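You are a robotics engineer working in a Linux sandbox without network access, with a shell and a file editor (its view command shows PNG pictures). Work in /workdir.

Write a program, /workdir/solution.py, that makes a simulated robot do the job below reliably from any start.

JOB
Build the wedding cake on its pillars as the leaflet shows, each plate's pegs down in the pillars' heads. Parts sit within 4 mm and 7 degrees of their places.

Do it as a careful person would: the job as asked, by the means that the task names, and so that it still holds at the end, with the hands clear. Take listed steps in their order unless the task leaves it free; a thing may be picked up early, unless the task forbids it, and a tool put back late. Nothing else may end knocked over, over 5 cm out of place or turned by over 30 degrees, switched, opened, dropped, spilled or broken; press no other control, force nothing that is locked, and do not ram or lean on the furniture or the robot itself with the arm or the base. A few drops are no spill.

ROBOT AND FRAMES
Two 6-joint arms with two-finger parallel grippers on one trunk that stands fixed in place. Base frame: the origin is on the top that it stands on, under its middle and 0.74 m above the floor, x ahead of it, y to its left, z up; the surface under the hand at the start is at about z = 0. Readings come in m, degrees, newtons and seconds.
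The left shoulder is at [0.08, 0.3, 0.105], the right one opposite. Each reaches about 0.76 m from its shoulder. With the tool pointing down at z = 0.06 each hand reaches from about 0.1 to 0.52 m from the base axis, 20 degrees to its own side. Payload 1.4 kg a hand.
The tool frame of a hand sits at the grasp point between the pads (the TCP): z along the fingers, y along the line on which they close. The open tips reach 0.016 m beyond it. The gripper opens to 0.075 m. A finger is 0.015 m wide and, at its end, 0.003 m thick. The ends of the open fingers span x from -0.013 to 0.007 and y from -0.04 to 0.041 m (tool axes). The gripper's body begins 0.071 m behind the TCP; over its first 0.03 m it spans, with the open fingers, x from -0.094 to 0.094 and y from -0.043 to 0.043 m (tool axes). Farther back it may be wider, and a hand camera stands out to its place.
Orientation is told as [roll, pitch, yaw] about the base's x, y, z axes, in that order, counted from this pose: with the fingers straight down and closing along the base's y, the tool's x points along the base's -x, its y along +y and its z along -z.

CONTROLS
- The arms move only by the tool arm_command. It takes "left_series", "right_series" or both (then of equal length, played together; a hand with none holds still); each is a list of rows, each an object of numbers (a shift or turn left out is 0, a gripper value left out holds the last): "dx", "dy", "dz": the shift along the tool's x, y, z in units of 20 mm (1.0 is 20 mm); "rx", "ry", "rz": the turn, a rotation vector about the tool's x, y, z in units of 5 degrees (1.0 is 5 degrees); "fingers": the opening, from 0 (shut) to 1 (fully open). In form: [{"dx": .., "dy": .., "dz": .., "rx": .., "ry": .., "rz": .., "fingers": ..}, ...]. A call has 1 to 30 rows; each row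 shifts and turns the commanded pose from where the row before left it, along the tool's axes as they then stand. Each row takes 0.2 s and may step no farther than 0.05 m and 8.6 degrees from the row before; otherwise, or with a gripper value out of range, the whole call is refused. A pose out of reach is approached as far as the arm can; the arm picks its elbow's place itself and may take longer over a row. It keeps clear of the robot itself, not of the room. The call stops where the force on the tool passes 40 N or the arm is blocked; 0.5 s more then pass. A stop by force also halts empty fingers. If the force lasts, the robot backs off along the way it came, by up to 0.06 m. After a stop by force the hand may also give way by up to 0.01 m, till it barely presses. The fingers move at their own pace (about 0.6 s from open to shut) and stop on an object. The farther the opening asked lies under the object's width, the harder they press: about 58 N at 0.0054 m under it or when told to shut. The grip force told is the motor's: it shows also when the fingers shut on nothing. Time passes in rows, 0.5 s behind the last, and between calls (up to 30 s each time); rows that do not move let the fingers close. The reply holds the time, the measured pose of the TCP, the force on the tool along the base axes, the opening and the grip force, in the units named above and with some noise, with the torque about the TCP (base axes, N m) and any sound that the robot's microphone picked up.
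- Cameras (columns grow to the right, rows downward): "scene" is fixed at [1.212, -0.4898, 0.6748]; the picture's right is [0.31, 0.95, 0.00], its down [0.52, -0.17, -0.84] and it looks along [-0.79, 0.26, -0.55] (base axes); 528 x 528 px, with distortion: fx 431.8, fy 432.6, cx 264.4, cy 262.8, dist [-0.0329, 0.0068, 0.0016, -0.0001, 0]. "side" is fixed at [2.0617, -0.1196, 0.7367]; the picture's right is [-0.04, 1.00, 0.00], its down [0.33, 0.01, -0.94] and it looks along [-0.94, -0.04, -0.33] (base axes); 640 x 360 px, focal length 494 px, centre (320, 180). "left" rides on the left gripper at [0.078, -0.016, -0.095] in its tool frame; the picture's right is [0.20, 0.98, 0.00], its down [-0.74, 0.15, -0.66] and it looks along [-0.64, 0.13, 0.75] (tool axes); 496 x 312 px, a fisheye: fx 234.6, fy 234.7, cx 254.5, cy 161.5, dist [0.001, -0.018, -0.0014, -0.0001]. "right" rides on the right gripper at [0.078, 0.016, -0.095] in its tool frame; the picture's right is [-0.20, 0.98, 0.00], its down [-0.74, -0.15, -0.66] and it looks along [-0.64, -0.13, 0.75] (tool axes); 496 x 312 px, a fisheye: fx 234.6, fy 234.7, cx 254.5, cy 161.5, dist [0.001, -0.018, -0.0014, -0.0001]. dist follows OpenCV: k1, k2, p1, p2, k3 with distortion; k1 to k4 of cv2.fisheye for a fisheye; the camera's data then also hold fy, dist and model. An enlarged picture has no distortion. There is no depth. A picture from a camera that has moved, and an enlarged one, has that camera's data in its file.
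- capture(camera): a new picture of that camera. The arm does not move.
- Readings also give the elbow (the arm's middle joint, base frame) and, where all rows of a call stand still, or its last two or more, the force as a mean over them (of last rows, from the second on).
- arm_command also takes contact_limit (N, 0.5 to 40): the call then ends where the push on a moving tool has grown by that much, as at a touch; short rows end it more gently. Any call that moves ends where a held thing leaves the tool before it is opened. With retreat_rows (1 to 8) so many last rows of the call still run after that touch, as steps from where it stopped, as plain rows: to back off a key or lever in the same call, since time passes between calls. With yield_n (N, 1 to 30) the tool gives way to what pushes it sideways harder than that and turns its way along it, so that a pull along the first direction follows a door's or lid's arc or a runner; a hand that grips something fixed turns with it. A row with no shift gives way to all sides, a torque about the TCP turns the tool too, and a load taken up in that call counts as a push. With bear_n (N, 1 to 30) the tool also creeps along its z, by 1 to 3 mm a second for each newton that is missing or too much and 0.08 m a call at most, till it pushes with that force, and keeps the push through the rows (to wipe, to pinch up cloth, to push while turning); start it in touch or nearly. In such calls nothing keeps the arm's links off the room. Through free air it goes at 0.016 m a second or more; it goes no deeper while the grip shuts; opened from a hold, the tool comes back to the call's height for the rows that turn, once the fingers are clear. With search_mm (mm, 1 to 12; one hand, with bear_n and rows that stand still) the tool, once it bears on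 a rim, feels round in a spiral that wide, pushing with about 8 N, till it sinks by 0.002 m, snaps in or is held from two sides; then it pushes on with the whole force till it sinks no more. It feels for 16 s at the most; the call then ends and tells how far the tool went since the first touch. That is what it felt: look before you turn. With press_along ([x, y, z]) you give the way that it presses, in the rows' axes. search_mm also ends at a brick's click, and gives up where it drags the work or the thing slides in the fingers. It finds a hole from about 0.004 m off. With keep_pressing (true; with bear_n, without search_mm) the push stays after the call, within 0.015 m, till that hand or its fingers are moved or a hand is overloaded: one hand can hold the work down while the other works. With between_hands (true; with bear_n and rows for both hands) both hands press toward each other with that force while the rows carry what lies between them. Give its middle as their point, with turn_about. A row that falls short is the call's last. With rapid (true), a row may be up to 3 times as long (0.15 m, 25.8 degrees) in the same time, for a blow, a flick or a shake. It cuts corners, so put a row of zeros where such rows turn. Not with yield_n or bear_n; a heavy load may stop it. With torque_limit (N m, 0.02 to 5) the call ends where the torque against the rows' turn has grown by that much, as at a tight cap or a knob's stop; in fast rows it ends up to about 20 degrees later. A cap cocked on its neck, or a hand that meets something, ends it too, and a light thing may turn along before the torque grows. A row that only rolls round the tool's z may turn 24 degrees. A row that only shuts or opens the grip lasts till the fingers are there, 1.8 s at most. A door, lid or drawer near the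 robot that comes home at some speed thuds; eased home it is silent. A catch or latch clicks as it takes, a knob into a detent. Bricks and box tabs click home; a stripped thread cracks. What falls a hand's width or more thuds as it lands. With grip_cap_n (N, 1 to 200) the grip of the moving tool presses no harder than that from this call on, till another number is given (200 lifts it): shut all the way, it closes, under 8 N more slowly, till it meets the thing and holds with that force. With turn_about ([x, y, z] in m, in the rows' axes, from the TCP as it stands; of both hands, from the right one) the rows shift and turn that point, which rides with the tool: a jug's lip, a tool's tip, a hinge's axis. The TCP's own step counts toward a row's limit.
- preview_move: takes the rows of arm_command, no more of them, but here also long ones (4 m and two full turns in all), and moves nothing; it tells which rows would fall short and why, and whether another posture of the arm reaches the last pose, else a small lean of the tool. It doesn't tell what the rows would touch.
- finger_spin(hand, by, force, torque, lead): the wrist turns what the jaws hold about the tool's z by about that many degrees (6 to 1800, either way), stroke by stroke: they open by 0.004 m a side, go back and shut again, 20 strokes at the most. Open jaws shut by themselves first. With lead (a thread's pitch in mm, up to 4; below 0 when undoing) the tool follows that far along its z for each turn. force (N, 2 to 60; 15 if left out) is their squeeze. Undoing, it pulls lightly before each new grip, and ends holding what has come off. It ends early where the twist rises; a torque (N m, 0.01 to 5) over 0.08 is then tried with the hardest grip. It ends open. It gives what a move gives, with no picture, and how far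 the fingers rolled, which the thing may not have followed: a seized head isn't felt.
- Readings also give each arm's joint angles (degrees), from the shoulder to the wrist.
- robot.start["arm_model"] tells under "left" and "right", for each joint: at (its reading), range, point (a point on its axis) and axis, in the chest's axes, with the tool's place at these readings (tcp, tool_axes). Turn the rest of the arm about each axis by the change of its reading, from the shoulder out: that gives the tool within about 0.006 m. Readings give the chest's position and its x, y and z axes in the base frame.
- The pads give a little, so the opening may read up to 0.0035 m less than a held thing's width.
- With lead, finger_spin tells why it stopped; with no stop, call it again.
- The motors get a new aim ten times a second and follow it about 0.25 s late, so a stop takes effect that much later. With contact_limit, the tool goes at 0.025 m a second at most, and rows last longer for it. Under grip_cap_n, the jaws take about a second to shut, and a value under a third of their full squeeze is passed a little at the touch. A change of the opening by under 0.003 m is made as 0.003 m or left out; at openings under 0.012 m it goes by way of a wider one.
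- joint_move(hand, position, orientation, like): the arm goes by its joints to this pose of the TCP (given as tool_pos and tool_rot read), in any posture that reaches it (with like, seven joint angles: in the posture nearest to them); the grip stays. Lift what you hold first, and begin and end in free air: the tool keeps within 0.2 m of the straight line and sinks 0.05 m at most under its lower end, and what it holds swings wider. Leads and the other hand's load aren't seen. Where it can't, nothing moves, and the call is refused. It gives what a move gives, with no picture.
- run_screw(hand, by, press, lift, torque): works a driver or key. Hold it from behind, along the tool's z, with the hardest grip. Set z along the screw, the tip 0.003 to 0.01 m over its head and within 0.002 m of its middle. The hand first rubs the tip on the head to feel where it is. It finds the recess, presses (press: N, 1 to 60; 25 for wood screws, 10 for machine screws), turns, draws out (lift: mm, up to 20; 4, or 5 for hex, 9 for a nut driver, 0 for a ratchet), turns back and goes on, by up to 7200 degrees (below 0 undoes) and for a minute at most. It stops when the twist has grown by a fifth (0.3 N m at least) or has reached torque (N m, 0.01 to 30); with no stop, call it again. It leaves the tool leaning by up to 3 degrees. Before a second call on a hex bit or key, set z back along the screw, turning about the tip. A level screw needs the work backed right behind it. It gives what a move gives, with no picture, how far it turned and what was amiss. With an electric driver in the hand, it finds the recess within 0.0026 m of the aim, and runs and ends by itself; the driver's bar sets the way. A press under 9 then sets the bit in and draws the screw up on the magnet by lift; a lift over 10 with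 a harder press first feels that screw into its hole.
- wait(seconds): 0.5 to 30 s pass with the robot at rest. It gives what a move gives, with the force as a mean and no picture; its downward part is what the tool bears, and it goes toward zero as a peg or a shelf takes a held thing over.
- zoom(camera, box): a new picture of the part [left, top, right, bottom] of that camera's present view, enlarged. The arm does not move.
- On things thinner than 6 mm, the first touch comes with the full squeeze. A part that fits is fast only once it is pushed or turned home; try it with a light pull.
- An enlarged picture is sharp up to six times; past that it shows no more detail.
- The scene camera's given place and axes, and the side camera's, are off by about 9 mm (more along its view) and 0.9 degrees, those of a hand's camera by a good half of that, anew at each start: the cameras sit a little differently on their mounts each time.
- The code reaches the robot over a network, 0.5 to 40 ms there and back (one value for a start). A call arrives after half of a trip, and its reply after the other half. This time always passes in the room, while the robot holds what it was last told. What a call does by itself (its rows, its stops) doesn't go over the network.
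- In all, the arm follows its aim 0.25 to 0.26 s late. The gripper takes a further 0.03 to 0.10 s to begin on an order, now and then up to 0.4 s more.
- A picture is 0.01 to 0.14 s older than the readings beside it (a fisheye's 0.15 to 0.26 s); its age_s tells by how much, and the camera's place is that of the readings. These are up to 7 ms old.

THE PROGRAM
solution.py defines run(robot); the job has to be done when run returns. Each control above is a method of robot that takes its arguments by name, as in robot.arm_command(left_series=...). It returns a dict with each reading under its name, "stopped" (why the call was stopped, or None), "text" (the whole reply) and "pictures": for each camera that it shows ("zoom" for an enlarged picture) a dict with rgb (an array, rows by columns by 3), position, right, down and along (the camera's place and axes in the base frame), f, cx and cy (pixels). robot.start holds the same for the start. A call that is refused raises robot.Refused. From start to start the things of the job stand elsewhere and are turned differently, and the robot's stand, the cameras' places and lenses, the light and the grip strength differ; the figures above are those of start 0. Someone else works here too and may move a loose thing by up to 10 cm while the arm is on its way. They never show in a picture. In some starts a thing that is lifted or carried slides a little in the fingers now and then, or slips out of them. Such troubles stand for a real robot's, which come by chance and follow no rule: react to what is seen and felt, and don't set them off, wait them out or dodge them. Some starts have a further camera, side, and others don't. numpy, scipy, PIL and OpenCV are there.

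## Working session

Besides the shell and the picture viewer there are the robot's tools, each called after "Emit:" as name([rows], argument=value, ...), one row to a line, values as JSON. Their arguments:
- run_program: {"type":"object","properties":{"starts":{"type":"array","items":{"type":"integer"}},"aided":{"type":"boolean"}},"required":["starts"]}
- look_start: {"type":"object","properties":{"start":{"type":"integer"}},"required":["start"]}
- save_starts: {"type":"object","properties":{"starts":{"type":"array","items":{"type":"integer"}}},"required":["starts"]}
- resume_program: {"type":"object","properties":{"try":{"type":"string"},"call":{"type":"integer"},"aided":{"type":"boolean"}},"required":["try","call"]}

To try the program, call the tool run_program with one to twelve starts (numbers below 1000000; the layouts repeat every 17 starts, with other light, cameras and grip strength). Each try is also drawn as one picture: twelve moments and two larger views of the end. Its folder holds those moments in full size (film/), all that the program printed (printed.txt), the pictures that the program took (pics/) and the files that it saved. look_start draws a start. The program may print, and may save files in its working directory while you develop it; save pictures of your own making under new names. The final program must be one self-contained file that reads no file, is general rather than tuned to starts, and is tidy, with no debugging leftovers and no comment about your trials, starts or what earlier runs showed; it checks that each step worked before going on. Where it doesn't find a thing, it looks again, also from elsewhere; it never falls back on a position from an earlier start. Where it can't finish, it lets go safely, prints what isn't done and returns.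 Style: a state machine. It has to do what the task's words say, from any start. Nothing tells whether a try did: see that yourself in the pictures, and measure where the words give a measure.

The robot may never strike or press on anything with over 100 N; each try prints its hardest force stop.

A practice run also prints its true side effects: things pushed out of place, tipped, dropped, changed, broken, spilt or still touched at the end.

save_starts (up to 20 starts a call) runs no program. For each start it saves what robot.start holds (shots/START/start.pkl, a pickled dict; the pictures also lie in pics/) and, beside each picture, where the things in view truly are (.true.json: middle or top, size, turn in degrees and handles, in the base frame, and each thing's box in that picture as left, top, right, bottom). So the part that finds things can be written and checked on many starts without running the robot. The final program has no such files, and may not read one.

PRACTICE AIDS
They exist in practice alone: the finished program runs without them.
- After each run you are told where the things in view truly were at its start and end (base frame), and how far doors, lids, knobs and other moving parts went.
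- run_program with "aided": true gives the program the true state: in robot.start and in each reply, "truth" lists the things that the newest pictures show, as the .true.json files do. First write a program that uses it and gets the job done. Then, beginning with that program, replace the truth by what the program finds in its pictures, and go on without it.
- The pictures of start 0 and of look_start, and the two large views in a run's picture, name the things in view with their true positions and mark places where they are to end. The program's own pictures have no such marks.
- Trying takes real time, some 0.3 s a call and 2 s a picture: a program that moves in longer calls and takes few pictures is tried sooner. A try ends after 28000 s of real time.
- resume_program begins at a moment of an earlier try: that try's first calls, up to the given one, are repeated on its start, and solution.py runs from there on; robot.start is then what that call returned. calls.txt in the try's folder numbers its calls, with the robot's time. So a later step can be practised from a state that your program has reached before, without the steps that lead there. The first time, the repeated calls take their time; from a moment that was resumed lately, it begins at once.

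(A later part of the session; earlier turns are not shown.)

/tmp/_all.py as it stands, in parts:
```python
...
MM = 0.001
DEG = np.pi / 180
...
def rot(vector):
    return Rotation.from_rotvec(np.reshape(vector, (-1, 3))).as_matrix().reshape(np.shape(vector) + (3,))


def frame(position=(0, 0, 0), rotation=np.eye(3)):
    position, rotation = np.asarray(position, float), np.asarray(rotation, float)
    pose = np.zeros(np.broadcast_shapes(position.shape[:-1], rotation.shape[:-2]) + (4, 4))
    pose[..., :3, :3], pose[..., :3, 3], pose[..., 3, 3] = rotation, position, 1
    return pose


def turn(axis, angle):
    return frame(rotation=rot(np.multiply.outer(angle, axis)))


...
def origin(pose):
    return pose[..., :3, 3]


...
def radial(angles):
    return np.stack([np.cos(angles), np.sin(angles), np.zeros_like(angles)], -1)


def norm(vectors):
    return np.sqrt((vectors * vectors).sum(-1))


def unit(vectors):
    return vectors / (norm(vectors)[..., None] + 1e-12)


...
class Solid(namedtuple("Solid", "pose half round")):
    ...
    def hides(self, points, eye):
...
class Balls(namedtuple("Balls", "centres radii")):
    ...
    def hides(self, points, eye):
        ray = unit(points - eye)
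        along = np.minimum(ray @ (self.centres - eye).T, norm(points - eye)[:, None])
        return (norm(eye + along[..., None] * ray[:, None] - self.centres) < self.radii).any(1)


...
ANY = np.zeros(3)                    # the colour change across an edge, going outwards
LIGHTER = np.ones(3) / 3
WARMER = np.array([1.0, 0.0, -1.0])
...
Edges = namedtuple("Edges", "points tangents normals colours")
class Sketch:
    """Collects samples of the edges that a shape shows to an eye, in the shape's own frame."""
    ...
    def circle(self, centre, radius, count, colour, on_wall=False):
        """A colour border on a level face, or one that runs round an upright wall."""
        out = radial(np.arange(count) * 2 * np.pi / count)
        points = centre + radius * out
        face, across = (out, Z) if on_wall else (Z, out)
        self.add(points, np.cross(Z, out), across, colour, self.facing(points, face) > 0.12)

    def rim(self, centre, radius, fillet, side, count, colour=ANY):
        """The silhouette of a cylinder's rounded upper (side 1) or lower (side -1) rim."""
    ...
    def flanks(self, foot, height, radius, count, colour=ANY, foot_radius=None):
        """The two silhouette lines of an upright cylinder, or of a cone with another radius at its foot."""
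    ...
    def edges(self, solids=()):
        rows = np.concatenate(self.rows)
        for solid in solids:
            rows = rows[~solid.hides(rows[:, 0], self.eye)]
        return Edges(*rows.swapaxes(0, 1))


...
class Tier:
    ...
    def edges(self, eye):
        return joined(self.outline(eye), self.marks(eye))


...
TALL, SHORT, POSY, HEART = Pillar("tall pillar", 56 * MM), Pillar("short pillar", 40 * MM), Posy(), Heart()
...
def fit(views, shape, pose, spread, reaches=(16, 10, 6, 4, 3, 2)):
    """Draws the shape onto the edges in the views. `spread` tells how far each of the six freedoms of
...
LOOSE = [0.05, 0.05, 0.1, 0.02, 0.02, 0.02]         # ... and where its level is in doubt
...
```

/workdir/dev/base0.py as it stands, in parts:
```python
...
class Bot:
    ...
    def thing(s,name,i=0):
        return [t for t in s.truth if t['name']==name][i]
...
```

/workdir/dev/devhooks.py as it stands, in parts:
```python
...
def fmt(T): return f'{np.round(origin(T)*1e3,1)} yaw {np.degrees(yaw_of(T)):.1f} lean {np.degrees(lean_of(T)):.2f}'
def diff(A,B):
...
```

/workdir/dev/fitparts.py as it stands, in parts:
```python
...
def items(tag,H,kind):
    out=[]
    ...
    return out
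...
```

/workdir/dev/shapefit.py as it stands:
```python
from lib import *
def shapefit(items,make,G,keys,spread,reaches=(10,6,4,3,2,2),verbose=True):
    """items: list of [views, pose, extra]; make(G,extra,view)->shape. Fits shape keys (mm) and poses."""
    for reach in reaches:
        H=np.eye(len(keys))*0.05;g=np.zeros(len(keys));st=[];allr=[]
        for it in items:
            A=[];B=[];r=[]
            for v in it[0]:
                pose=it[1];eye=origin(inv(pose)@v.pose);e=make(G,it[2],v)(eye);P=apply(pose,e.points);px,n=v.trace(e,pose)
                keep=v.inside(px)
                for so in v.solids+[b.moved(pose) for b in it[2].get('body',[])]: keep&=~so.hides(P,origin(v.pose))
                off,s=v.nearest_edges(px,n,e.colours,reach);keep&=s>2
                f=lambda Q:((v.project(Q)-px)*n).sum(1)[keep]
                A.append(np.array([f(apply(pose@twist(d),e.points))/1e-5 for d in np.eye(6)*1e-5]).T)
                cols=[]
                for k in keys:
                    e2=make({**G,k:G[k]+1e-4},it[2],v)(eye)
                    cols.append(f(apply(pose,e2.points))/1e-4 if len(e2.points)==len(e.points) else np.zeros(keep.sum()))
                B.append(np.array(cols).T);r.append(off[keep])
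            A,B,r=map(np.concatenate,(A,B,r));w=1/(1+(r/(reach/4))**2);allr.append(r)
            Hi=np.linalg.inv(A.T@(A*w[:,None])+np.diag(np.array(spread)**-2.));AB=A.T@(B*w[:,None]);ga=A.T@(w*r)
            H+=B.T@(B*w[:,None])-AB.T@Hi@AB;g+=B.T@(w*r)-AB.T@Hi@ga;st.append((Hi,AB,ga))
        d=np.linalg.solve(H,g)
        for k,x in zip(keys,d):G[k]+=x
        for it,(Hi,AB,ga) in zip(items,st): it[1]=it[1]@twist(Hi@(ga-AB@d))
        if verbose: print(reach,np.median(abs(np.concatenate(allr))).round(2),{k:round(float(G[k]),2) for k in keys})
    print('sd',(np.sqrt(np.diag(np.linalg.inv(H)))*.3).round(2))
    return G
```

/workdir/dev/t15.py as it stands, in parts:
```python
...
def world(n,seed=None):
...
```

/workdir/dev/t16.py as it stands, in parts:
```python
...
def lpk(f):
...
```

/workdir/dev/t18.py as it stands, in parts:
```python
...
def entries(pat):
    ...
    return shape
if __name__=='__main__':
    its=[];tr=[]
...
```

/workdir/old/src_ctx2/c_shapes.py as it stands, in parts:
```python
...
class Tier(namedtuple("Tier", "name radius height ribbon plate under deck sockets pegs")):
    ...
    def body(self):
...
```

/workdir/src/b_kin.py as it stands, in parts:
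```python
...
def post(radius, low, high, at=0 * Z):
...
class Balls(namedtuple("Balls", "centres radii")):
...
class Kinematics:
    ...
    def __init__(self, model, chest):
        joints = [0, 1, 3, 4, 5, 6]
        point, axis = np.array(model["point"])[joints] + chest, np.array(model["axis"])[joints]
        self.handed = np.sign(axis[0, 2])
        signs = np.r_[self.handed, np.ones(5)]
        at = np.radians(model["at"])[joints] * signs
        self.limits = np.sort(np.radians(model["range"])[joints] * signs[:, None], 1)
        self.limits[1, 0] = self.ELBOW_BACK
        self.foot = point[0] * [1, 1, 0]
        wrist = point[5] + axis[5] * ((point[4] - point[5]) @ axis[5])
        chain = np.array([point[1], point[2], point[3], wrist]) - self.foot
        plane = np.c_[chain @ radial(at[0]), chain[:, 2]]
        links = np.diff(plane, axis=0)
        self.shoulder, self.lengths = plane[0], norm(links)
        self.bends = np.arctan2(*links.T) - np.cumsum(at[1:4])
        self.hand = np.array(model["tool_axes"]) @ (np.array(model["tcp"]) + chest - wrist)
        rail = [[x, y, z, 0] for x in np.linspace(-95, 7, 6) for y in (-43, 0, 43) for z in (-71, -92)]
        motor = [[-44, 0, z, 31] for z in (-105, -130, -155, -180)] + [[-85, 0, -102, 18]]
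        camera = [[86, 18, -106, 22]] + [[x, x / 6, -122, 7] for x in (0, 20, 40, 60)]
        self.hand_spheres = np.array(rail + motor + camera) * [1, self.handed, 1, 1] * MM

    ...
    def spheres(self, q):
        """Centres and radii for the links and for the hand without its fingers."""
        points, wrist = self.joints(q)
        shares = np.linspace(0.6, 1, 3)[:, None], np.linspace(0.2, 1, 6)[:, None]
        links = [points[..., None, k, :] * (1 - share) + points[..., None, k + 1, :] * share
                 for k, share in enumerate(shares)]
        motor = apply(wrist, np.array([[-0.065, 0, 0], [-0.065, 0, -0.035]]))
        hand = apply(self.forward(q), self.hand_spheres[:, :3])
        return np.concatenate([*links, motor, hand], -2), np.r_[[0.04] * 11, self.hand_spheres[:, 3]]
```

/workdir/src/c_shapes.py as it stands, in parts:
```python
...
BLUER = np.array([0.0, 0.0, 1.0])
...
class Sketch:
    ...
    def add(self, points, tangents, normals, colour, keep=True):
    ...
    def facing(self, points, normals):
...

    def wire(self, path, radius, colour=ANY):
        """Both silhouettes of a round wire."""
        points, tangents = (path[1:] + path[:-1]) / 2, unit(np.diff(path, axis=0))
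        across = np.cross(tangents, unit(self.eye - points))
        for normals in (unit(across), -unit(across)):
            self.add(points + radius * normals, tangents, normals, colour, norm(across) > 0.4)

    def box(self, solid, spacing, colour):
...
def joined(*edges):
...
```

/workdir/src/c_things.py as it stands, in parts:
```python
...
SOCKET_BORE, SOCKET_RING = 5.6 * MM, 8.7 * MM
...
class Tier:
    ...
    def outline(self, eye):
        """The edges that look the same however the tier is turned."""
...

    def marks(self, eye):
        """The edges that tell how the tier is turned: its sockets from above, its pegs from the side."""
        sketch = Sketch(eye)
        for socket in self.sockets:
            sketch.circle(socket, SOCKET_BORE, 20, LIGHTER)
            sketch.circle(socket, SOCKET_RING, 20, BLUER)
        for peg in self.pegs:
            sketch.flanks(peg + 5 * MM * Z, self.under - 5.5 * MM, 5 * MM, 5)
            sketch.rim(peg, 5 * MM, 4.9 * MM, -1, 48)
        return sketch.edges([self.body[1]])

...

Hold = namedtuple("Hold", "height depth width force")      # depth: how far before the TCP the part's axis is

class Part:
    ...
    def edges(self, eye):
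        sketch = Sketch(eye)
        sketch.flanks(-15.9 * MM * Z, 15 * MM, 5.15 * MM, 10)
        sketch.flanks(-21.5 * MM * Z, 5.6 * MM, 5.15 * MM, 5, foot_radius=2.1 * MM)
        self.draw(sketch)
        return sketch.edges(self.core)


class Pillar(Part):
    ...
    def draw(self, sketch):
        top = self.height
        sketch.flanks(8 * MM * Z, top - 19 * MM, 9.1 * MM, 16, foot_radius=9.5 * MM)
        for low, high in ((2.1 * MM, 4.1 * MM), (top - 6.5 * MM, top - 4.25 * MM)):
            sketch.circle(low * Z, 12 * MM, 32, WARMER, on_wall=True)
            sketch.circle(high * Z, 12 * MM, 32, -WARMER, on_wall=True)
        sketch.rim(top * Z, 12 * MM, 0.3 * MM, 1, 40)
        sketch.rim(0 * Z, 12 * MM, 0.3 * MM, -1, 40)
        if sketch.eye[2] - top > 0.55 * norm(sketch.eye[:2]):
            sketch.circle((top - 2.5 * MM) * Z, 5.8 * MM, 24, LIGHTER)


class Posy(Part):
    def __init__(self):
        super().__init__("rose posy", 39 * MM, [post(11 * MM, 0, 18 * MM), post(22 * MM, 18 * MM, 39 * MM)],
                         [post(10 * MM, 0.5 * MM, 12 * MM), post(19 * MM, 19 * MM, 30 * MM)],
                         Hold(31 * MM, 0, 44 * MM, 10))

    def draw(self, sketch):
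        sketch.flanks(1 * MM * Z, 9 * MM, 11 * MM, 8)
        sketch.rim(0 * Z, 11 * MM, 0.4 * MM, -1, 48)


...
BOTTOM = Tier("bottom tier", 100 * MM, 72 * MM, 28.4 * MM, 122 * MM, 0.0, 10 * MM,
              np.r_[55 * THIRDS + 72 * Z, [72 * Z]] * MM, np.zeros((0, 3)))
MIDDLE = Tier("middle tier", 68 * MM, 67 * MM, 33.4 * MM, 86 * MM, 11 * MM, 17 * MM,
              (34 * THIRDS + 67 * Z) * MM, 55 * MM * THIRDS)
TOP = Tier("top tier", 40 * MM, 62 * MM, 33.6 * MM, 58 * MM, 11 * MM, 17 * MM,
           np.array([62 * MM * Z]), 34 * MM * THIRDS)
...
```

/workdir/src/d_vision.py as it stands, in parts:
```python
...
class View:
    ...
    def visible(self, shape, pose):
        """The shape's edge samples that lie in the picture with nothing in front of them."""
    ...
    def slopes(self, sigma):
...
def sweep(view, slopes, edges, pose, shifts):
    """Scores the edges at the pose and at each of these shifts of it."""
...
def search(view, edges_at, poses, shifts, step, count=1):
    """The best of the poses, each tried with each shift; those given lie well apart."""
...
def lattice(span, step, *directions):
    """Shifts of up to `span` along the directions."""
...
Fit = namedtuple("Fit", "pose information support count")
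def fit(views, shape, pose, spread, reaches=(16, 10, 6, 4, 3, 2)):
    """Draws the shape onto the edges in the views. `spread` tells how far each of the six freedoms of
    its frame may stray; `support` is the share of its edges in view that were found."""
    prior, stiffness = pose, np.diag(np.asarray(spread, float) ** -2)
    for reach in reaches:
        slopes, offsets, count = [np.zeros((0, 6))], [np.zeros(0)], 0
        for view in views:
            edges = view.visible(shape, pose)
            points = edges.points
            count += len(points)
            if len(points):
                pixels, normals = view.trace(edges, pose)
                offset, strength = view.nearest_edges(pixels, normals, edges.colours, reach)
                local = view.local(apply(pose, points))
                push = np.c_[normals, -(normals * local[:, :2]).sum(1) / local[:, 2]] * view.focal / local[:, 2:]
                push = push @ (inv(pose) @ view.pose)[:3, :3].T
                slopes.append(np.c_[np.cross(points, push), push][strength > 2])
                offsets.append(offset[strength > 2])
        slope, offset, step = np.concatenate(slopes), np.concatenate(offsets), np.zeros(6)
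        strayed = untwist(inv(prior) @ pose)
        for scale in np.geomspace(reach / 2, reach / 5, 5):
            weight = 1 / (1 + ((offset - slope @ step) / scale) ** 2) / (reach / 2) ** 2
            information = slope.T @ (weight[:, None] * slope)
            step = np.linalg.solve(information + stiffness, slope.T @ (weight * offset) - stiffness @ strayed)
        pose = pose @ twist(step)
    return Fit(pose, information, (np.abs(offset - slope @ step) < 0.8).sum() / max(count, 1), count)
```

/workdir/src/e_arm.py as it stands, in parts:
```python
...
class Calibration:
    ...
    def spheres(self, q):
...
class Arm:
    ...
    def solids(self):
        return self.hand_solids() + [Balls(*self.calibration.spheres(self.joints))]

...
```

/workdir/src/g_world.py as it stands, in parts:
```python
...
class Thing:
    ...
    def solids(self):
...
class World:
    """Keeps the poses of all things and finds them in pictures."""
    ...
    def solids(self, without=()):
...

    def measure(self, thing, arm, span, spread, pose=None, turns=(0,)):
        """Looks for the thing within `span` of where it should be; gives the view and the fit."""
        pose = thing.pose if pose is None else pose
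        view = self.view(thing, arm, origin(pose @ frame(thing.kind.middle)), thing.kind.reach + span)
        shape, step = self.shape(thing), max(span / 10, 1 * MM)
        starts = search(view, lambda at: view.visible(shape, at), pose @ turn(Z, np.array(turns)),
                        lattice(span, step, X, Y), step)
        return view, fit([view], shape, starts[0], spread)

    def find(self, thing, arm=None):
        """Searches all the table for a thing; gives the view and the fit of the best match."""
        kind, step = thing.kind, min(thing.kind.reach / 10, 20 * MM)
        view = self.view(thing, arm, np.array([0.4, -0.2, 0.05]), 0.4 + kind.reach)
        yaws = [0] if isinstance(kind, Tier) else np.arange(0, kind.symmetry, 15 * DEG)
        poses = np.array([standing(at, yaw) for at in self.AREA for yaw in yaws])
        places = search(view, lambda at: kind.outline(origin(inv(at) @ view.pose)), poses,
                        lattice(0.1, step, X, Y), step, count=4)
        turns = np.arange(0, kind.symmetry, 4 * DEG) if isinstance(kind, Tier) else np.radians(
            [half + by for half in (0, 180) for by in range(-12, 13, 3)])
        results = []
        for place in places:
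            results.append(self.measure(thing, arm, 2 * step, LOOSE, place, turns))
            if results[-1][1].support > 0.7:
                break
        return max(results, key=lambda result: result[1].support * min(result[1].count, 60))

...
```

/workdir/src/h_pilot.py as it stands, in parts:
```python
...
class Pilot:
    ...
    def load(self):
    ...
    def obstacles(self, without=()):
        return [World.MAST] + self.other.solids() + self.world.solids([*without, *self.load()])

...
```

View /tmp/a.png

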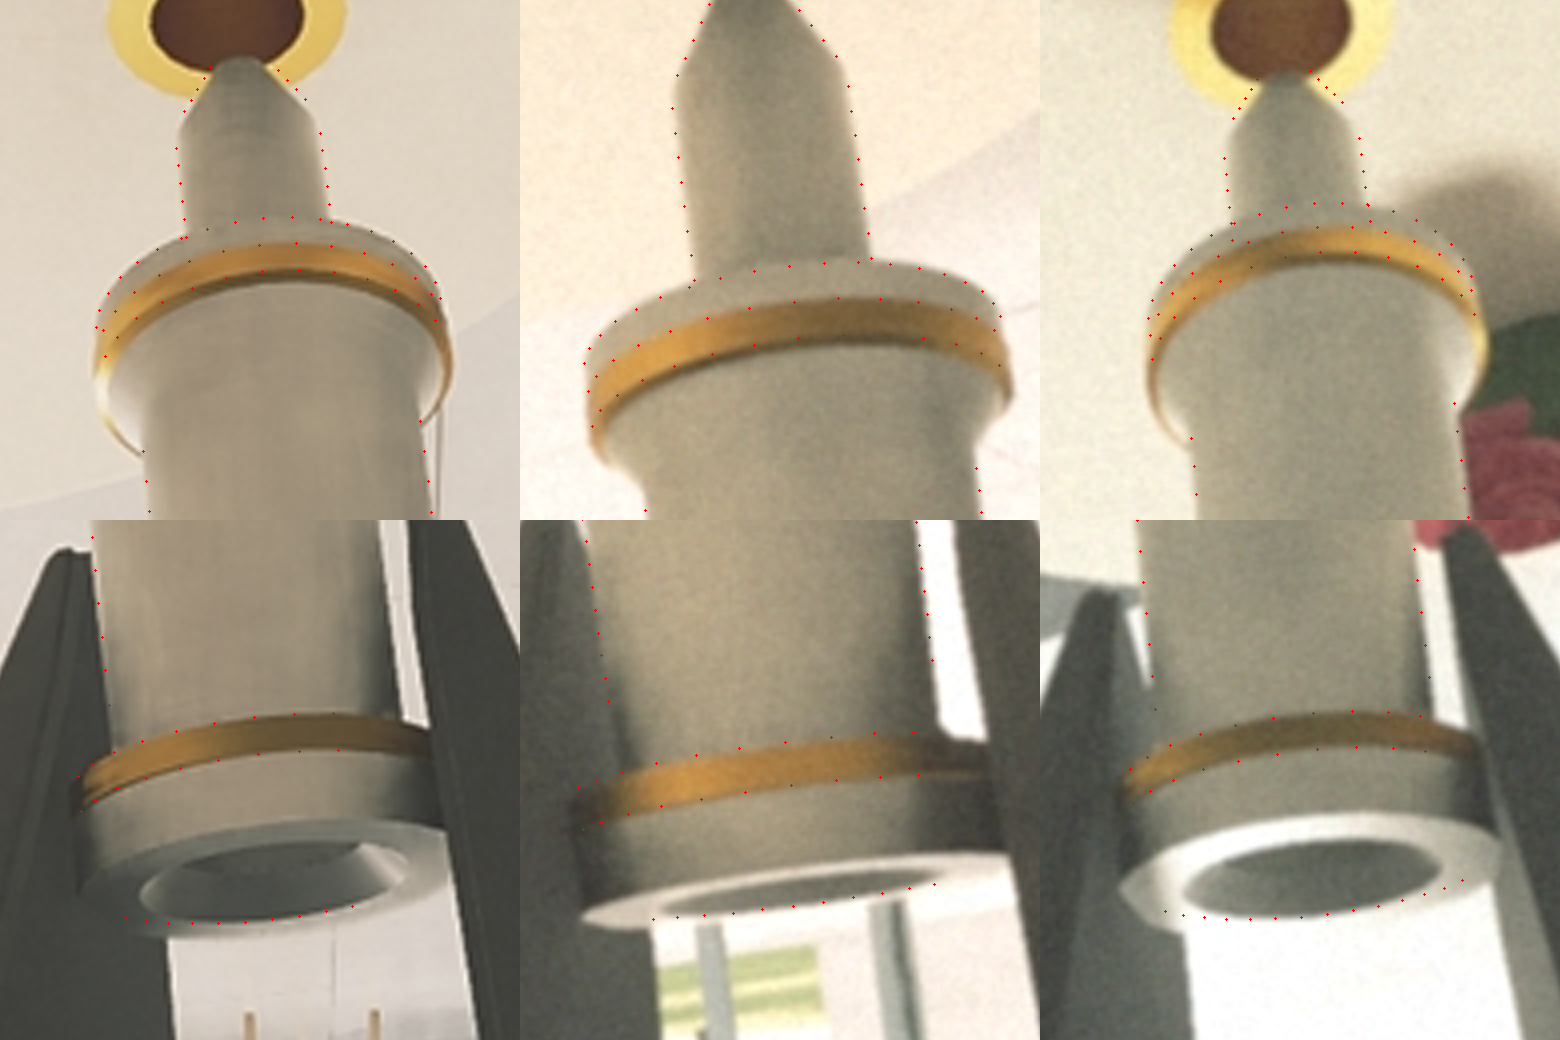

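```bash
cd /workdir; cat > dev/t20.py <<'E'
from t18 import *
def pillar(G,ex,v):
    H=ex['H']
    def shape(eye):
        s=Sketch(eye);g={k:x*MM for k,x in G.items()};h=H*MM
        if ex['out']:
            s.flanks(-g['pc']*Z,g['pc']-MM,g['pr'],10);s.flanks(-21.5*MM*Z,21.5*MM-g['pc'],g['pr'],5,foot_radius=g['pt'])
        s.flanks(9*MM*Z,h-21*MM,g['sr2'],16,foot_radius=g['sr'])
        for z,c,r in ((g['b0'],WARMER,g['br']),(g['b1'],-WARMER,g['bi']),(h-g['b2'],WARMER,g['br']),(h-g['b3'],-WARMER,g['bj'])): s.circle(z*Z,r,32,c,on_wall=True)
        s.circle(h*Z,g['fr'],40,ANY);s.circle(h*Z,g['cs'],24,ANY);s.rim(g['z0']*Z,g['fr0'],.3*MM,-1,40)
        if eye[2]-h>1.0*norm(eye[:2]): s.circle((h-g['bd'])*Z,g['bore'],24,LIGHTER)
        return s.edges()
    return shape
def hid(G,ex,k):
    def sh(eye):
        e=pillar(G,ex,None)(eye);keep=~np.any([b.hides(e.points,eye) for b in k.core],0);return Edges(*(p[keep] for p in e))
    return sh
if __name__=='__main__':
    its=[];G=dict(pc=15.9,pr=5.05,pt=2.0,sr=9.45,sr2=8.9,b0=2.0,b1=4.3,b2=6.5,b3=4.3,br=12.2,bi=11.7,bj=12,fr=12,fr0=12,bd=2.5,bore=5.8,z0=0,cs=8)
    for f,d,r,t in entries('(check|pick)_(tall|short)'):
        v,P=lpk(f);k=TALL if 'tall' in f else SHORT;out='pick' in f
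        if out and t>1: continue
        ex=dict(H=k.height*1e3,out=out,body=k.core);P=frame(origin(P)-d,rot(-r)@P[:3,:3])
        if out: P=fit([v],hid(G,ex,k),frame(origin(P)),[1e-4]*3+[.01]*3).pose
        its.append([[v],P,ex])
    P0=[i[1] for i in its];print(len(its))
    import shapefit as S
    src=open('dev/shapefit.py').read().replace('np.array(spread)**-2.',"np.array([.001,.001,.001,.01,.01,.01] if it[2]['out'] else spread)**-2.").replace('from lib import *','');exec(src)
    for rep in range(3):
        for i,P in zip(its,P0): i[1]=P
        G=shapefit(its,pillar,G,['pc','pr','pt','sr','sr2','b0','b1','b2','b3','br','bi','bj','fr','fr0','bd','bore','cs'],[.003,.003,.001,.0002,.0002,.00003],reaches=(8,5,3,2),verbose=rep==2)
    for f,d,r,t in list(entries('(seat|check)_(tall|short)'))[::3]:
        v,P=lpk(f);k=TALL if 'tall' in f else SHORT;ex=dict(H=k.height*1e3,out='seat_' in f)
        F=fit([v],hid(G,ex,k),P,LOOSE);print(f[9:-10],t,round(F.support,2),fmt(F.pose),diff(F.pose,P),(origin(F.pose)-origin(P)+d).round(4)*1e3)
E
python3 dev/t20.py
```

```text
52
sd [0.03 0.01 0.02 0.   0.01 0.01 0.01 0.01 0.01 0.01 0.01 0.01 0.   0.01 1.34 1.34 0.  ]
sd [0.03 0.01 0.02 0.   0.01 0.01 0.01 0.01 0.01 0.01 0.01 0.01 0.   0.01 1.34 1.34 0.  ]
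8 0.9 {'pc': 16.14, 'pr': 5.05, 'pt': 2.2, 'sr': 9.39, 'sr2': 8.88, 'b0': 2.21, 'b1': 4.53, 'b2': 6.29, 'b3': 4.25, 'br': 12.1, 'bi': 11.41, 'bj': 11.91, 'fr': 12.0, 'fr0': 11.69, 'bd': 2.5, 'bore': 5.8, 'cs': 8.06}
5 0.45 {'pc': 16.09, 'pr': 5.05, 'pt': 2.17, 'sr': 9.37, 'sr2': 8.88, 'b0': 2.27, 'b1': 4.61, 'b2': 6.25, 'b3': 4.22, 'br': 12.12, 'bi': 11.42, 'bj': 11.93, 'fr': 12.0, 'fr0': 11.68, 'bd': 2.5, 'bore': 5.8, 'cs': 8.07}
3 0.35 {'pc': 16.01, 'pr': 5.04, 'pt': 2.11, 'sr': 9.35, 'sr2': 8.89, 'b0': 2.31, 'b1': 4.69, 'b2': 6.23, 'b3': 4.19, 'br': 12.12, 'bi': 11.42, 'bj': 11.94, 'fr': 12.0, 'fr0': 11.75, 'bd': 2.5, 'bore': 5.8, 'cs': 8.08}
2 0.29 {'pc': 16.01, 'pr': 5.04, 'pt': 2.11, 'sr': 9.34, 'sr2': 8.9, 'b0': 2.32, 'b1': 4.73, 'b2': 6.23, 'b3': 4.18, 'br': 12.13, 'bi': 11.43, 'bj': 11.96, 'fr': 12.0, 'fr0': 11.84, 'bd': 2.5, 'bore': 5.8, 'cs': 8.09}
sd [0.03 0.01 0.02 0.   0.01 0.01 0.01 0.01 0.01 0.01 0.01 0.01 0.   0.01 1.34 1.34 0.  ]
start13/071_seat_tall_pillar 2 0.88 [367.3 -78.5 121.1] yaw 124.3 lean 1.68 [-1.  -1.   1.4] [ 1.54 -1.62  0.02] [-3.3 -3.3  2.3]
start13/085_seat_tall_pillar 2 0.85 [ 344.9 -167.7  119.6] yaw 104.6 lean 1.72 [-1.5 -0.5  1.7] [ 0.37 -2.46 -0.  ] [-0.6 -0.4  0.3]
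start13/099_seat_tall_pillar 2 0.88 [ 432.1 -144.8  121.4] yaw 94.3 lean 1.68 [-1.6 -0.3  1.6] [ 0.81 -2.16  0.  ] [-5.4 -1.2  2.8]
start13/129_seat_short_pillar 2 0.88 [375.4 -95.2 232.8] yaw 114.5 lean 1.52 [-0.7 -0.3  0.4] [ 0.6  -1.34 -0.01] [-0.8 -0.6  0.6]
start13/142_seat_short_pillar 2 0.95 [ 359.3 -152.7  230.4] yaw 94.1 lean 1.77 [-0.8 -0.2  0.5] [ 0.48 -1.73 -0.01] [-1.2 -1.1  0.4]
start13/155_seat_short_pillar 1 0.92 [ 415.2 -137.5  230.3] yaw 74.1 lean 1.64 [-0.9 -0.2  0.5] [ 0.53 -1.65 -0.01] [-2.  -0.5  0.5]
start0/043_seat_tall_pillar 1 0.85 [365.1 -93.5 119.2] yaw 112.7 lean 0.78 [-1.2 -0.6  1.5] [ 0.96 -1.93  0.  ] [ 0.1 -0.2  0.4]
start0/051_seat_tall_pillar 2 0.9 [ 334.1 -185.2  121.2] yaw 92.8 lean 1.89 [-1.3 -0.5  1.5] [ 0.61 -2.05 -0.  ] [-2.1 -1.1  2.1]
start0/059_seat_tall_pillar 1 0.85 [ 428.6 -163.9  119.5] yaw 72.4 lean 0.67 [-1.3 -0.2  1.6] [ 0.29 -2.25  0.01] [-1.6  0.   0.9]
start1/043_seat_tall_pillar 2 0.78 [332.7 -86.1 118.8] yaw 110.5 lean 1.79 [-1.1 -0.8  1.5] [ 1.31 -1.71 -0.02] [-3.5 -1.3  2.2]
start1/051_seat_tall_pillar 2 0.83 [ 302.3 -175.7  120.4] yaw 100.4 lean 1.41 [-1.4 -0.5  1.6] [ 0.5  -2.29 -0.03] [-2.1 -0.3  1.2]
start1/059_seat_tall_pillar 1 0.76 [ 395.4 -158.6  120.1] yaw 80.6 lean 0.94 [-1.3 -0.3  1.6] [ 0.54 -2.06  0.02] [-3.6 -0.   1.2]
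start1/081_seat_short_pillar 2 0.87 [ 339.3 -105.5  227.5] yaw 111.4 lean 2.75 [-0.7 -0.4  0.5] [ 0.8  -1.7  -0.03] [-1.1  0.2  0.3]
start1/087_check_short_pillar 0 0.88 [ 339.8 -106.6  183. ] yaw 111.6 lean 0.38 [-2.3 -1.2  1. ] [-0.65  1.28  0.  ] [-0.7 -0.4  0.1]
start1/095_check_short_pillar 0 0.85 [ 321.2 -162.4  183.1] yaw 91.3 lean 0.43 [-0.1 -0.1  0.1] [-0.01 -0.28  0.  ] [-0.5 -0.2  0.1]
start1/103_check_short_pillar 0 0.84 [ 378.9 -150.3  182.9] yaw 81.5 lean 0.30 [ 0.  -0.1 -0.1] [-0.01 -0.18  0.  ] [-0.1 -0.7  0.1]
start16/054_check_tall_pillar 0 0.93 [387.2 -72.5  72.2] yaw 137.6 lean 0.19 [-1.7 -1.4  0.8] [-0.77  0.87  0.  ] [-0.1  0.1  0.1]
start16/062_seat_tall_pillar 2 0.89 [ 367.1 -166.8  100.2] yaw 107.5 lean 2.20 [-1.1 -0.5  1.2] [ 0.61 -2.07 -0.  ] [-0.9 -0.6  1.4]
start16/070_seat_tall_pillar 2 0.91 [ 456.4 -138.    99.6] yaw 127.8 lean 1.94 [-1.2 -0.4  1.3] [ 0.95 -1.95  0.01] [-1.4 -0.1  1. ]
start16/093_seat_short_pillar 1 0.91 [394.2 -96.  209.9] yaw 126.6 lean 1.61 [-0.6 -0.3  0.4] [ 0.82 -1.52 -0.01] [-0.6 -0.2  0.3]
start16/101_seat_short_pillar 1 0.95 [ 381.5 -153.3  211.3] yaw 107.3 lean 1.70 [-0.6 -0.2  0.5] [ 0.63 -1.65 -0.01] [-0.6 -0.8  0.7]
start16/109_seat_short_pillar 1 0.92 [ 436.7 -134.9  229. ] yaw 127.3 lean 1.15 [-0.6 -0.2  0.4] [ 0.62 -1.64  0.01] [-0.6  0.2  0.3]
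start2/045_seat_tall_pilla 1 0.78 [ 367.3 -106.8  118.6] yaw 157.0 lean 0.66 [-0. -0. -0.] [-0.19 -0.09 -0.  ] [-2.   1.9  0.9]
start2/051_seat_tall_pilla 2 0.85 [ 370.7 -107.9   99.8] yaw 157.3 lean 2.14 [-0.8  0.7  1.1] [-1.41 -1.43  0.  ] [-1.   0.6  1.2]
start2/059_seat_tall_pillar 2 0.76 [ 345.9 -202.8  100.6] yaw 106.8 lean 1.93 [-1.6 -0.2  1.6] [ 0.39 -2.36  0.  ] [-1.8 -0.3  1.2]
start2/067_seat_tall_pillar 3 0.79 [ 436.7 -173.9  100.5] yaw 117.0 lean 2.27 [-1.8 -0.1  1.6] [ 0.6  -2.09  0.  ] [-1.6 -0.   1.6]
start2/090_seat_short_pillar 1 0.85 [ 376.1 -131.9  211.3] yaw 106.8 lean 1.51 [-1.1 -0.4  0.6] [ 0.47 -1.5  -0.01] [-1.3 -0.9  0.7]
start2/098_seat_short_pillar 1 0.86 [ 362.1 -188.6  209.8] yaw 107.0 lean 1.23 [-0.9 -0.1  0.5] [ 0.17 -1.57 -0.  ] [-0.9 -0.2  0.1]
start2/106_seat_short_pillar 1 0.75 [ 418.6 -171.5  209.7] yaw 116.1 lean 1.04 [-0.6 -0.   0.4] [ 0.33 -1.67  0.  ] [-1.   0.7  1.6]
```

```bash
cd /workdir; python3 - <<'E'
s=open('src/c_things.py').read()
a=s.index("        sketch.flanks(8 * MM * Z, top - 19");b=s.index("class Posy")
s=s[:a]+'''        sketch.flanks(9 * MM * Z, top - 21 * MM, 8.9 * MM, 16, foot_radius=9.35 * MM)
        for height, radius, colour in ((2.3 * MM, 12.15 * MM, WARMER), (4.7 * MM, 11.45 * MM, -WARMER),
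                                       (top - 6.2 * MM, 12.15 * MM, WARMER), (top - 4.2 * MM, 11.95 * MM, -WARMER)):
            sketch.circle(height * Z, radius, 32, colour, on_wall=True)
        sketch.circle(top * Z, 12 * MM, 40, ANY)
        sketch.circle(top * Z, 8.1 * MM, 24, ANY)
        sketch.rim(0 * Z, 11.85 * MM, 0.3 * MM, -1, 40)


'''+s[b:]
s=s.replace('''        sketch.flanks(-15.9 * MM * Z, 15 * MM, 5.15 * MM, 10)
        sketch.flanks(-21.5 * MM * Z, 5.6 * MM, 5.15 * MM, 5, foot_radius=2.1 * MM)''','''        sketch.flanks(-16 * MM * Z, 15 * MM, 5.05 * MM, 10)
        sketch.flanks(-21.5 * MM * Z, 5.5 * MM, 5.05 * MM, 5, foot_radius=2.1 * MM)''')
open('src/c_things.py','w').write(s)
s=open('src/c_shapes.py').read()
s=s.replace('''    def wire(self, path, radius, colour=ANY):
        """Both silhouettes of a round wire."""
        points, tangents = (path[1:] + path[:-1]) / 2, unit(np.diff(path, axis=0))
        across = np.cross(tangents, unit(self.eye - points))
        for normals in (unit(across), -unit(across)):
            self.add(points + radius * normals, tangents, normals, colour, norm(across) > 0.4)
''','''    def wire(self, path, radius, colour=ANY, keep=True):
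        """Both silhouettes of a round wire."""
        points, tangents = (path[1:] + path[:-1]) / 2, unit(np.diff(path, axis=0))
        across = np.cross(tangents, unit(self.eye - points))
        for normals in (unit(across), -unit(across)):
            self.add(points + radius * normals, tangents, normals, colour, keep & (norm(across) > 0.4))

    def dome(self, centre, radius, count):
        """The silhouette of a ball's lower half."""
        sight = unit(centre - self.eye)
        side = unit(np.cross(Z, sight))
        normals = radial((np.arange(count) + 0.5) * np.pi / count)[:, :2] @ [side, np.cross(side, sight)]
        self.add(centre + radius * normals, np.cross(sight, normals), normals, ANY)
''')
open('src/c_shapes.py','w').write(s)
E
cat > dev/t21.py <<'E'
from t18 import *
def swag(G,ex,v):
    k=ex['k']
    def shape(eye):
        s=Sketch(eye);g={a:x*MM for a,x in G.items()}
        t=np.arange(61)*6*DEG
        path=(k.radius+g['dr'])*radial(t)+np.outer(k.height-g['zc']-g['A']*abs(np.sin(3*t)),Z)
        s.wire(path,g['w'],BLUER,s.facing(path[1:],radial(t[1:]-3*DEG))>.3)
        for peg in k.pegs:
            if eye[2]<k.under+.02:
                s.flanks(peg+(g['pz']+g['pr'])*Z,k.under-g['pz']-g['pr']-.0005,g['pr'],4);s.dome(peg+(g['pz']+g['pr'])*Z,g['pr'],8)
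        for socket in k.sockets:
            s.circle(socket, SOCKET_BORE, 20, LIGHTER);s.circle(socket, SOCKET_RING, 20, BLUER)
        return joined(k.outline(eye),s.edges())
    return shape
for k,pat in ((BOTTOM,'calibrate_bottom_tier_(left|right)'),(MIDDLE,'(pinch|hand_over|seat|check)_middle_tier_(left|right)'),(TOP,'(hand_over|seat|check)_top_tier_left')):
    its=[]
    for f,d,r,t in list(entries(pat))[::3 if k is BOTTOM else 1]:
        v,P=lpk(f)
        if k is MIDDLE and 'right' in f and ('seat' in f or 'check' in f): continue
        if fit([v],k.outline,P,LOOSE,(3,2)).support>.6: its.append([[v],P,dict(k=k,body=[k.body[1]] if 0 else [])])
    G=dict(dr=.5,zc=8,A=13.5,w=1.2,pr=5,pz=0)
    G=shapefit(its,swag,G,list(G),[.05]*3+[.01]*3,reaches=(6,4,3,2,2),verbose=False);print(k.name,len(its),{a:round(float(x),2) for a,x in G.items()})
E
python3 dev/t21.py
```

```text
sd [0.04 0.07 0.06 0.01 1.34 1.34]
bottom tier 37 {'dr': 0.71, 'zc': 7.71, 'A': 13.19, 'w': 0.94, 'pr': 5.0, 'pz': 0.0}
sd [0.01 0.01 0.02 0.   0.01 0.01]
middle tier 46 {'dr': 0.57, 'zc': 8.47, 'A': 13.05, 'w': 1.12, 'pr': 4.37, 'pz': -0.53}
sd [0.01 0.02 0.02 0.01 0.03 0.05]
top tier 11 {'dr': 0.75, 'zc': 8.23, 'A': 13.12, 'w': 1.2, 'pr': 4.26, 'pz': -0.37}
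```

```bash
cd /workdir; git init -q . 2>/dev/null; printf 'runs/\nshots/\nstart*/\n__pycache__/\n' > .gitignore; git add src dev .gitignore >/dev/null; git -c user.name=me -c user.email=me@x commit -qm "first full pipeline"; python3 - <<'E'
def sub(f,a,b):
    s=open('src/'+f).read();assert s.count(a)==1,(f,a,s.count(a));open('src/'+f,'w').write(s.replace(a,b))
def between(f,a,b,new):
    s=open('src/'+f).read();i=s.index(a);j=s.index(b,i);open('src/'+f,'w').write(s[:i]+new+s[j:])
between('c_things.py','    def marks(self, eye):','Hold = namedtuple','''    def peg_edges(self, eye):
        sketch = Sketch(eye)
        for peg in self.pegs:
            sketch.flanks(peg + 4 * MM * Z, self.under - 4.5 * MM, 4.35 * MM, 4)
            sketch.dome(peg + 4 * MM * Z, 4.35 * MM, 8)
        return sketch.edges([self.body[1]])

    def edges(self, eye):
        """The outline, and what tells how the tier is turned: its sockets, its garland and its pegs."""
        sketch = Sketch(eye)
        for socket in self.sockets:
            sketch.circle(socket, SOCKET_BORE, 20, LIGHTER)
            sketch.circle(socket, SOCKET_RING, 20, BLUER)
        angles = np.arange(61) * 6 * DEG
        heights = self.height - 8.2 * MM - 13.1 * MM * np.abs(np.sin(3 * angles))
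        garland = (self.radius + 0.6 * MM) * radial(angles) + np.outer(heights, Z)
        sketch.wire(garland, 1.15 * MM, BLUER, sketch.facing(garland[1:], radial(angles[1:] - 3 * DEG)) > 0.3)
        return joined(self.outline(eye), sketch.edges(), self.peg_edges(eye))


''')
sub('b_kin.py',"""        self.foot = point[0] * [1, 1, 0]
""","""        self.foot = point[0] * [1, 1, 0]
        self.turret = post(62 * MM, 0, 190 * MM, self.foot)
""")
sub('b_kin.py',"np.linspace(0.6, 1, 3)[:, None], np.linspace(0.2, 1, 6)","np.linspace(0.8, 1, 2)[:, None], np.linspace(0.2, 1, 6)")
sub('b_kin.py',"[0.04] * 11","[0.04] * 10")
sub('e_arm.py',"[Balls(*self.calibration.spheres(self.joints))]","[Balls(*self.calibration.spheres(self.joints)), self.kinematics.turret]")
sub('h_pilot.py',"        return [World.MAST] + self.other.solids() + self.world.solids([*without, *self.load()])",
"        robot = [World.MAST, self.arm.kinematics.turret] + self.other.solids()\n        return robot + self.world.solids([*without, *self.load()])")
between('g_world.py','    def measure(self','    def find(self','''    def measure(self, thing, arm, span, spread, pose=None, turns=(0,)):
        """Looks for the thing within `span` of where it should be; gives the view and the fit."""
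        pose = thing.pose if pose is None else pose
        view = self.view(thing, arm, origin(pose @ frame(thing.kind.middle)), thing.kind.reach + span)
        shape, step = self.shape(thing), max(span / 12, 1 * MM)
        shifts = lattice(span, step, *(view.pose[:3, :2].T if arm else (X, Y)))
        starts = search(view, lambda at: view.visible(shape, at), pose @ turn(Z, np.array(turns)), shifts, step, 3)
        return view, best_fit(view, shape, starts, spread)

''')
sub('d_vision.py','''    return Fit(pose, information, (np.abs(offset - slope @ step) < 0.8).sum() / max(count, 1), count)
''','''    return Fit(pose, information, (np.abs(offset - slope @ step) < 0.8).sum() / max(count, 1), count)


def best_fit(view, shape, starts, spread):
    """Fits from one start after another until the match is good."""
    fits = []
    for start in starts:
        fits.append(fit([view], shape, start, spread))
        if fits[-1].support < 0.65:
            fits.append(fit([view], shape, fits[-1].pose, spread, (28, 20, 14, 10, 6, 4, 3, 2)))
        if fits[-1].support > 0.65:
            break
    return max(fits, key=lambda found: found.support)
''')
E
cat > dev/t22.py <<'E'
# re-measure saved views with the current model from the predicted pose
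from t18 import *
for f,d,r,t in entries(sys.argv[1]):
    v,P=lpk(f);k=BOTTOM if 'bottom' in f else MIDDLE if 'middle' in f else TOP
    E=P if d is None else frame(origin(P)-d,rot(-r)@P[:3,:3]);span=float(sys.argv[2]);step=span/12
    st=search(v,lambda at:v.visible(k.edges,at),E[None],lattice(span,step,*v.pose[:3,:2].T),step,3)
    F=best_fit(v,k.edges,st,[.1]*3+[.02]*3);old=fit([v],k.outline,P,LOOSE,(2,)).support
    pe=[sweep(v,v.slopes(1.5),v.visible(k.peg_edges,Q),Q,np.zeros((1,3)))[0].round(2) for Q in (F.pose,F.pose@turn(Z,60*DEG))]
    print(f[9:-4],round(old,2),'->',round(F.support,2),F.count,diff(F.pose,E),pe)
E
python3 dev/t22.py '(hand_over|pinch)_top|hand_over_middle_tier_left' .025; python3 dev/t22.py '0(08|20|22|30|34)_calibrate_bottom_tier_(left|right)' .07
```

```text
start13/113_hand_over_middle_tier_left 0.86 -> 0.84 247 [-4.6 -0.5 -0.6] [ 0.93 -0.41 -0.53] [np.float32(0.59), np.float32(-0.2)]
start13/114_hand_over_middle_tier_left 0.9 -> 0.85 236 [ 0.5  0.5 -0.4] [-0.07  0.11 -0.45] [np.float64(-1.0), np.float64(-1.0)]
start13/165_pinch_top_tier_right 0.98 -> 0.95 206 [-0.2 -1.1  0.1] [ -0.3    0.43 -11.88] [np.float64(-1.0), np.float64(-1.0)]
start13/166_pinch_top_tier_right 0.7 -> 0.71 180 [6.1 0.3 4.4] [  0.03  -0.2  -11.95] [np.float32(0.56), np.float64(-1.0)]
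start13/167_hand_over_top_tier_right 0.86 -> 0.89 180 [ 0.5  1.  -0.1] [-0.32  0.11 -1.22] [np.float32(0.8), np.float64(-1.0)]
start13/168_hand_over_top_tier_left 0.87 -> 0.84 224 [-3.9 -1.6 -0.1] [ 0.72 -0.59 -1.54] [np.float32(0.67), np.float32(0.12)]
start13/169_hand_over_top_tier_left 0.89 -> 0.81 216 [-0.1 -0.6 -0.9] [-0.19 -0.02 -0.54] [np.float32(0.83), np.float32(0.05)]
start0/067_hand_over_middle_tier_left 0.18 -> 0.82 256 [  1.4   0.2 -18. ] [1.12 0.29 0.93] [np.float32(0.55), np.float32(-0.03)]
start1/067_hand_over_middle_tier_left 0.9 -> 0.81 257 [-2.5 -0.2 -1.3] [ 0.9  -0.5  -0.59] [np.float32(0.73), np.float32(-0.07)]
start1/068_hand_over_middle_tier_left 0.89 -> 0.79 238 [-0.6 -0.9  0. ] [-0.02  0.04  0.02] [np.float32(0.65), np.float32(-0.1)]
start1/104_pinch_top_tier_right 0.89 -> 0.87 188 [-0.6 -1.5  0.7] [-0.23  0.17 12.89] [np.float64(-1.0), np.float64(-1.0)]
start1/105_pinch_top_tier_right 0.61 -> 0.54 184 [12.4  0.2  4.7] [ 0.9  -1.07 14.57] [np.float32(0.24), np.float32(0.08)]
start1/106_hand_over_top_tier_right 0.65 -> 0.61 153 [2.9 2.7 0.4] [ 0.51  0.28 -2.96] [np.float32(-0.29), np.float32(0.19)]
start1/107_hand_over_top_tier_left 0.29 -> 0.39 180 [  5.5 -18.3  -2.1] [-0.92  1.73 -0.3 ] [np.float32(0.11), np.float32(-0.02)]
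start16/076_hand_over_middle_tier_left 0.75 -> 0.74 334 [ 1.1 -1.9  0.9] [ 0.56 -0.8   0.28] [np.float32(0.82), np.float32(-0.09)]
start16/077_hand_over_middle_tier_left 0.61 -> 0.66 302 [-0.1 -0.5 -0. ] [-0.05  0.2  -0.12] [np.float32(0.79), np.float32(-0.3)]
start16/114_pinch_top_tier_right 0.97 -> 0.98 168 [-2.1 -0.7 -0.5] [-0.26  0.37 -8.74] [np.float64(-1.0), np.float64(-1.0)]
start16/115_pinch_top_tier_right 0.6 -> 0.69 193 [ 6.3 -2.1  4.1] [-0.29 -1.31 -7.87] [np.float32(0.99), np.float32(0.08)]
start16/116_hand_over_top_tier_right 0.51 -> 0.81 196 [-0.4 -2.6 -0.4] [-0.06  0.27 -0.23] [np.float32(0.87), np.float32(-0.07)]
start16/117_hand_over_top_tier_left 0.83 -> 0.77 238 [-0.4  2.1 -0.1] [1.11 2.32 0.22] [np.float32(0.72), np.float32(-0.08)]
start16/118_hand_over_top_tier_left 0.85 -> 0.84 222 [-0.8 -1.   0.1] [ 0.16  0.19 -0.19] [np.float32(0.64), np.float32(-0.06)]
start2/073_hand_over_middle_tier_left 0.75 -> 0.75 331 [ 0.6 -0.4  0.1] [-0.05 -0.79 -0.49] [np.float32(0.88), np.float32(-0.0)]
start2/074_hand_over_middle_tier_left 0.73 -> 0.76 319 [-1.8 -2.5  0.4] [-0.1   0.07  0.53] [np.float32(0.88), np.float32(-0.18)]
start13/020_calibrate_bottom_tier_right 0.86 -> 0.79 392 [0.1 0.9 1.3] [ 0.61  0.11 -0.33] [np.float64(-1.0), np.float64(-1.0)]
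start13/022_calibrate_bottom_tier_right 0.87 -> 0.74 382 [ 0.6 -0.1  1.4] [-0.26  0.35  0.07] [np.float64(-1.0), np.float64(-1.0)]
start13/034_calibrate_bottom_tier_left 0.85 -> 0.76 484 [ -3.5  11.3 -11.1] [-2.45  6.57  3.59] [np.float64(-1.0), np.float64(-1.0)]
start0/008_calibrate_bottom_tier_right 0.85 -> 0.79 464 [-13.9 -14.6  -7.1] [-1.19  2.1   1.16] [np.float64(-1.0), np.float64(-1.0)]
start0/020_calibrate_bottom_tier_left 0.38 -> 0.76 481 [ 11.7 -46.5  34. ] [-5.57 -3.16  1.48] [np.float64(-1.0), np.float64(-1.0)]
start0/022_calibrate_bottom_tier_left 0.77 -> 0.78 426 [  7.4 -38.   28.7] [-4.92 -3.42  1.51] [np.float64(-1.0), np.float64(-1.0)]
start0/030_calibrate_bottom_tier_left 0.64 -> 0.79 343 [  7.  -10.3  18. ] [-2.19 -2.03 -0.26] [np.float64(-1.0), np.float64(-1.0)]
start1/008_calibrate_bottom_tier_right 0.81 -> 0.75 471 [ 8.5  0.  -0.3] [-1.49  0.16  2.23] [np.float64(-1.0), np.float64(-1.0)]
start1/020_calibrate_bottom_tier_left 0.23 -> 0.74 471 [  4.2 -28.   39.8] [-5.15 -5.16 -1.45] [np.float64(-1.0), np.float64(-1.0)]
start1/022_calibrate_bottom_tier_left 0.8 -> 0.79 409 [ 20.7 -24.7  14.4] [-3.56 -6.71 -0.61] [np.float64(-1.0), np.float64(-1.0)]
start1/030_calibrate_bottom_tier_left 0.89 -> 0.83 357 [ 0.7 -0.1  0.7] [ 0.27  0.02 -0.41] [np.float64(-1.0), np.float64(-1.0)]
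start12/020_calibrate_bottom_tier_right 0.83 -> 0.82 458 [-0.4 -0.9 -3.7] [ 0.4   0.25 -0.14] [np.float64(-1.0), np.float64(-1.0)]
start12/022_calibrate_bottom_tier_left 0.89 -> 0.83 481 [-8.5  5.9 -3.8] [ 1.39  1.91 -0.47] [np.float64(-1.0), np.float64(-1.0)]
start12/030_calibrate_bottom_tier_left 0.85 -> 0.74 470 [-0.   0.6  0.9] [-0.09  0.07 -0.27] [np.float64(-1.0), np.float64(-1.0)]
start16/020_calibrate_bottom_tier_right 0.83 -> 0.78 482 [-1.   1.3  1. ] [ 0.5  -0.11  0.03] [np.float64(-1.0), np.float64(-1.0)]
start16/030_calibrate_bottom_tier_left 0.81 -> 0.61 369 [-1.7 -1.4 -0.1] [0.06 0.07 0.41] [np.float64(-1.0), np.float64(-1.0)]
start2/020_calibrate_bottom_tier_right 0.7 -> 0.7 492 [ 1.1 -0.5 -1.9] [ 0.03 -0.16  0.04] [np.float64(-1.0), np.float64(-1.0)]
start2/022_calibrate_bottom_tier_left 0.89 -> 0.82 470 [ -3.9 -11.1  18.4] [-3.01 -0.2   2.32] [np.float64(-1.0), np.float64(-1.0)]
start2/030_calibrate_bottom_tier_left 0.88 -> 0.88 439 [ 1.3 -0.9 -0.5] [-0.09  0.36  0.07] [np.float64(-1.0), np.float64(-1.0)]
start9/020_calibrate_bottom_tier_right 0.85 -> 0.78 481 [-1.6 -2.9 -1.6] [-0.26  0.65 -0.2 ] [np.float64(-1.0), np.float64(-1.0)]
start9/022_calibrate_bottom_tier_right 0.86 -> 0.76 480 [-1.5  1.5  0.4] [ 0.28 -0.22  0.13] [np.float64(-1.0), np.float64(-1.0)]
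start9/034_calibrate_bottom_tier_left 0.88 -> 0.8 428 [0.6 3.1 0.5] [0.07 0.31 0.52] [np.float64(-1.0), np.float64(-1.0)]bash: git: command not found
bash: git: command not found
```

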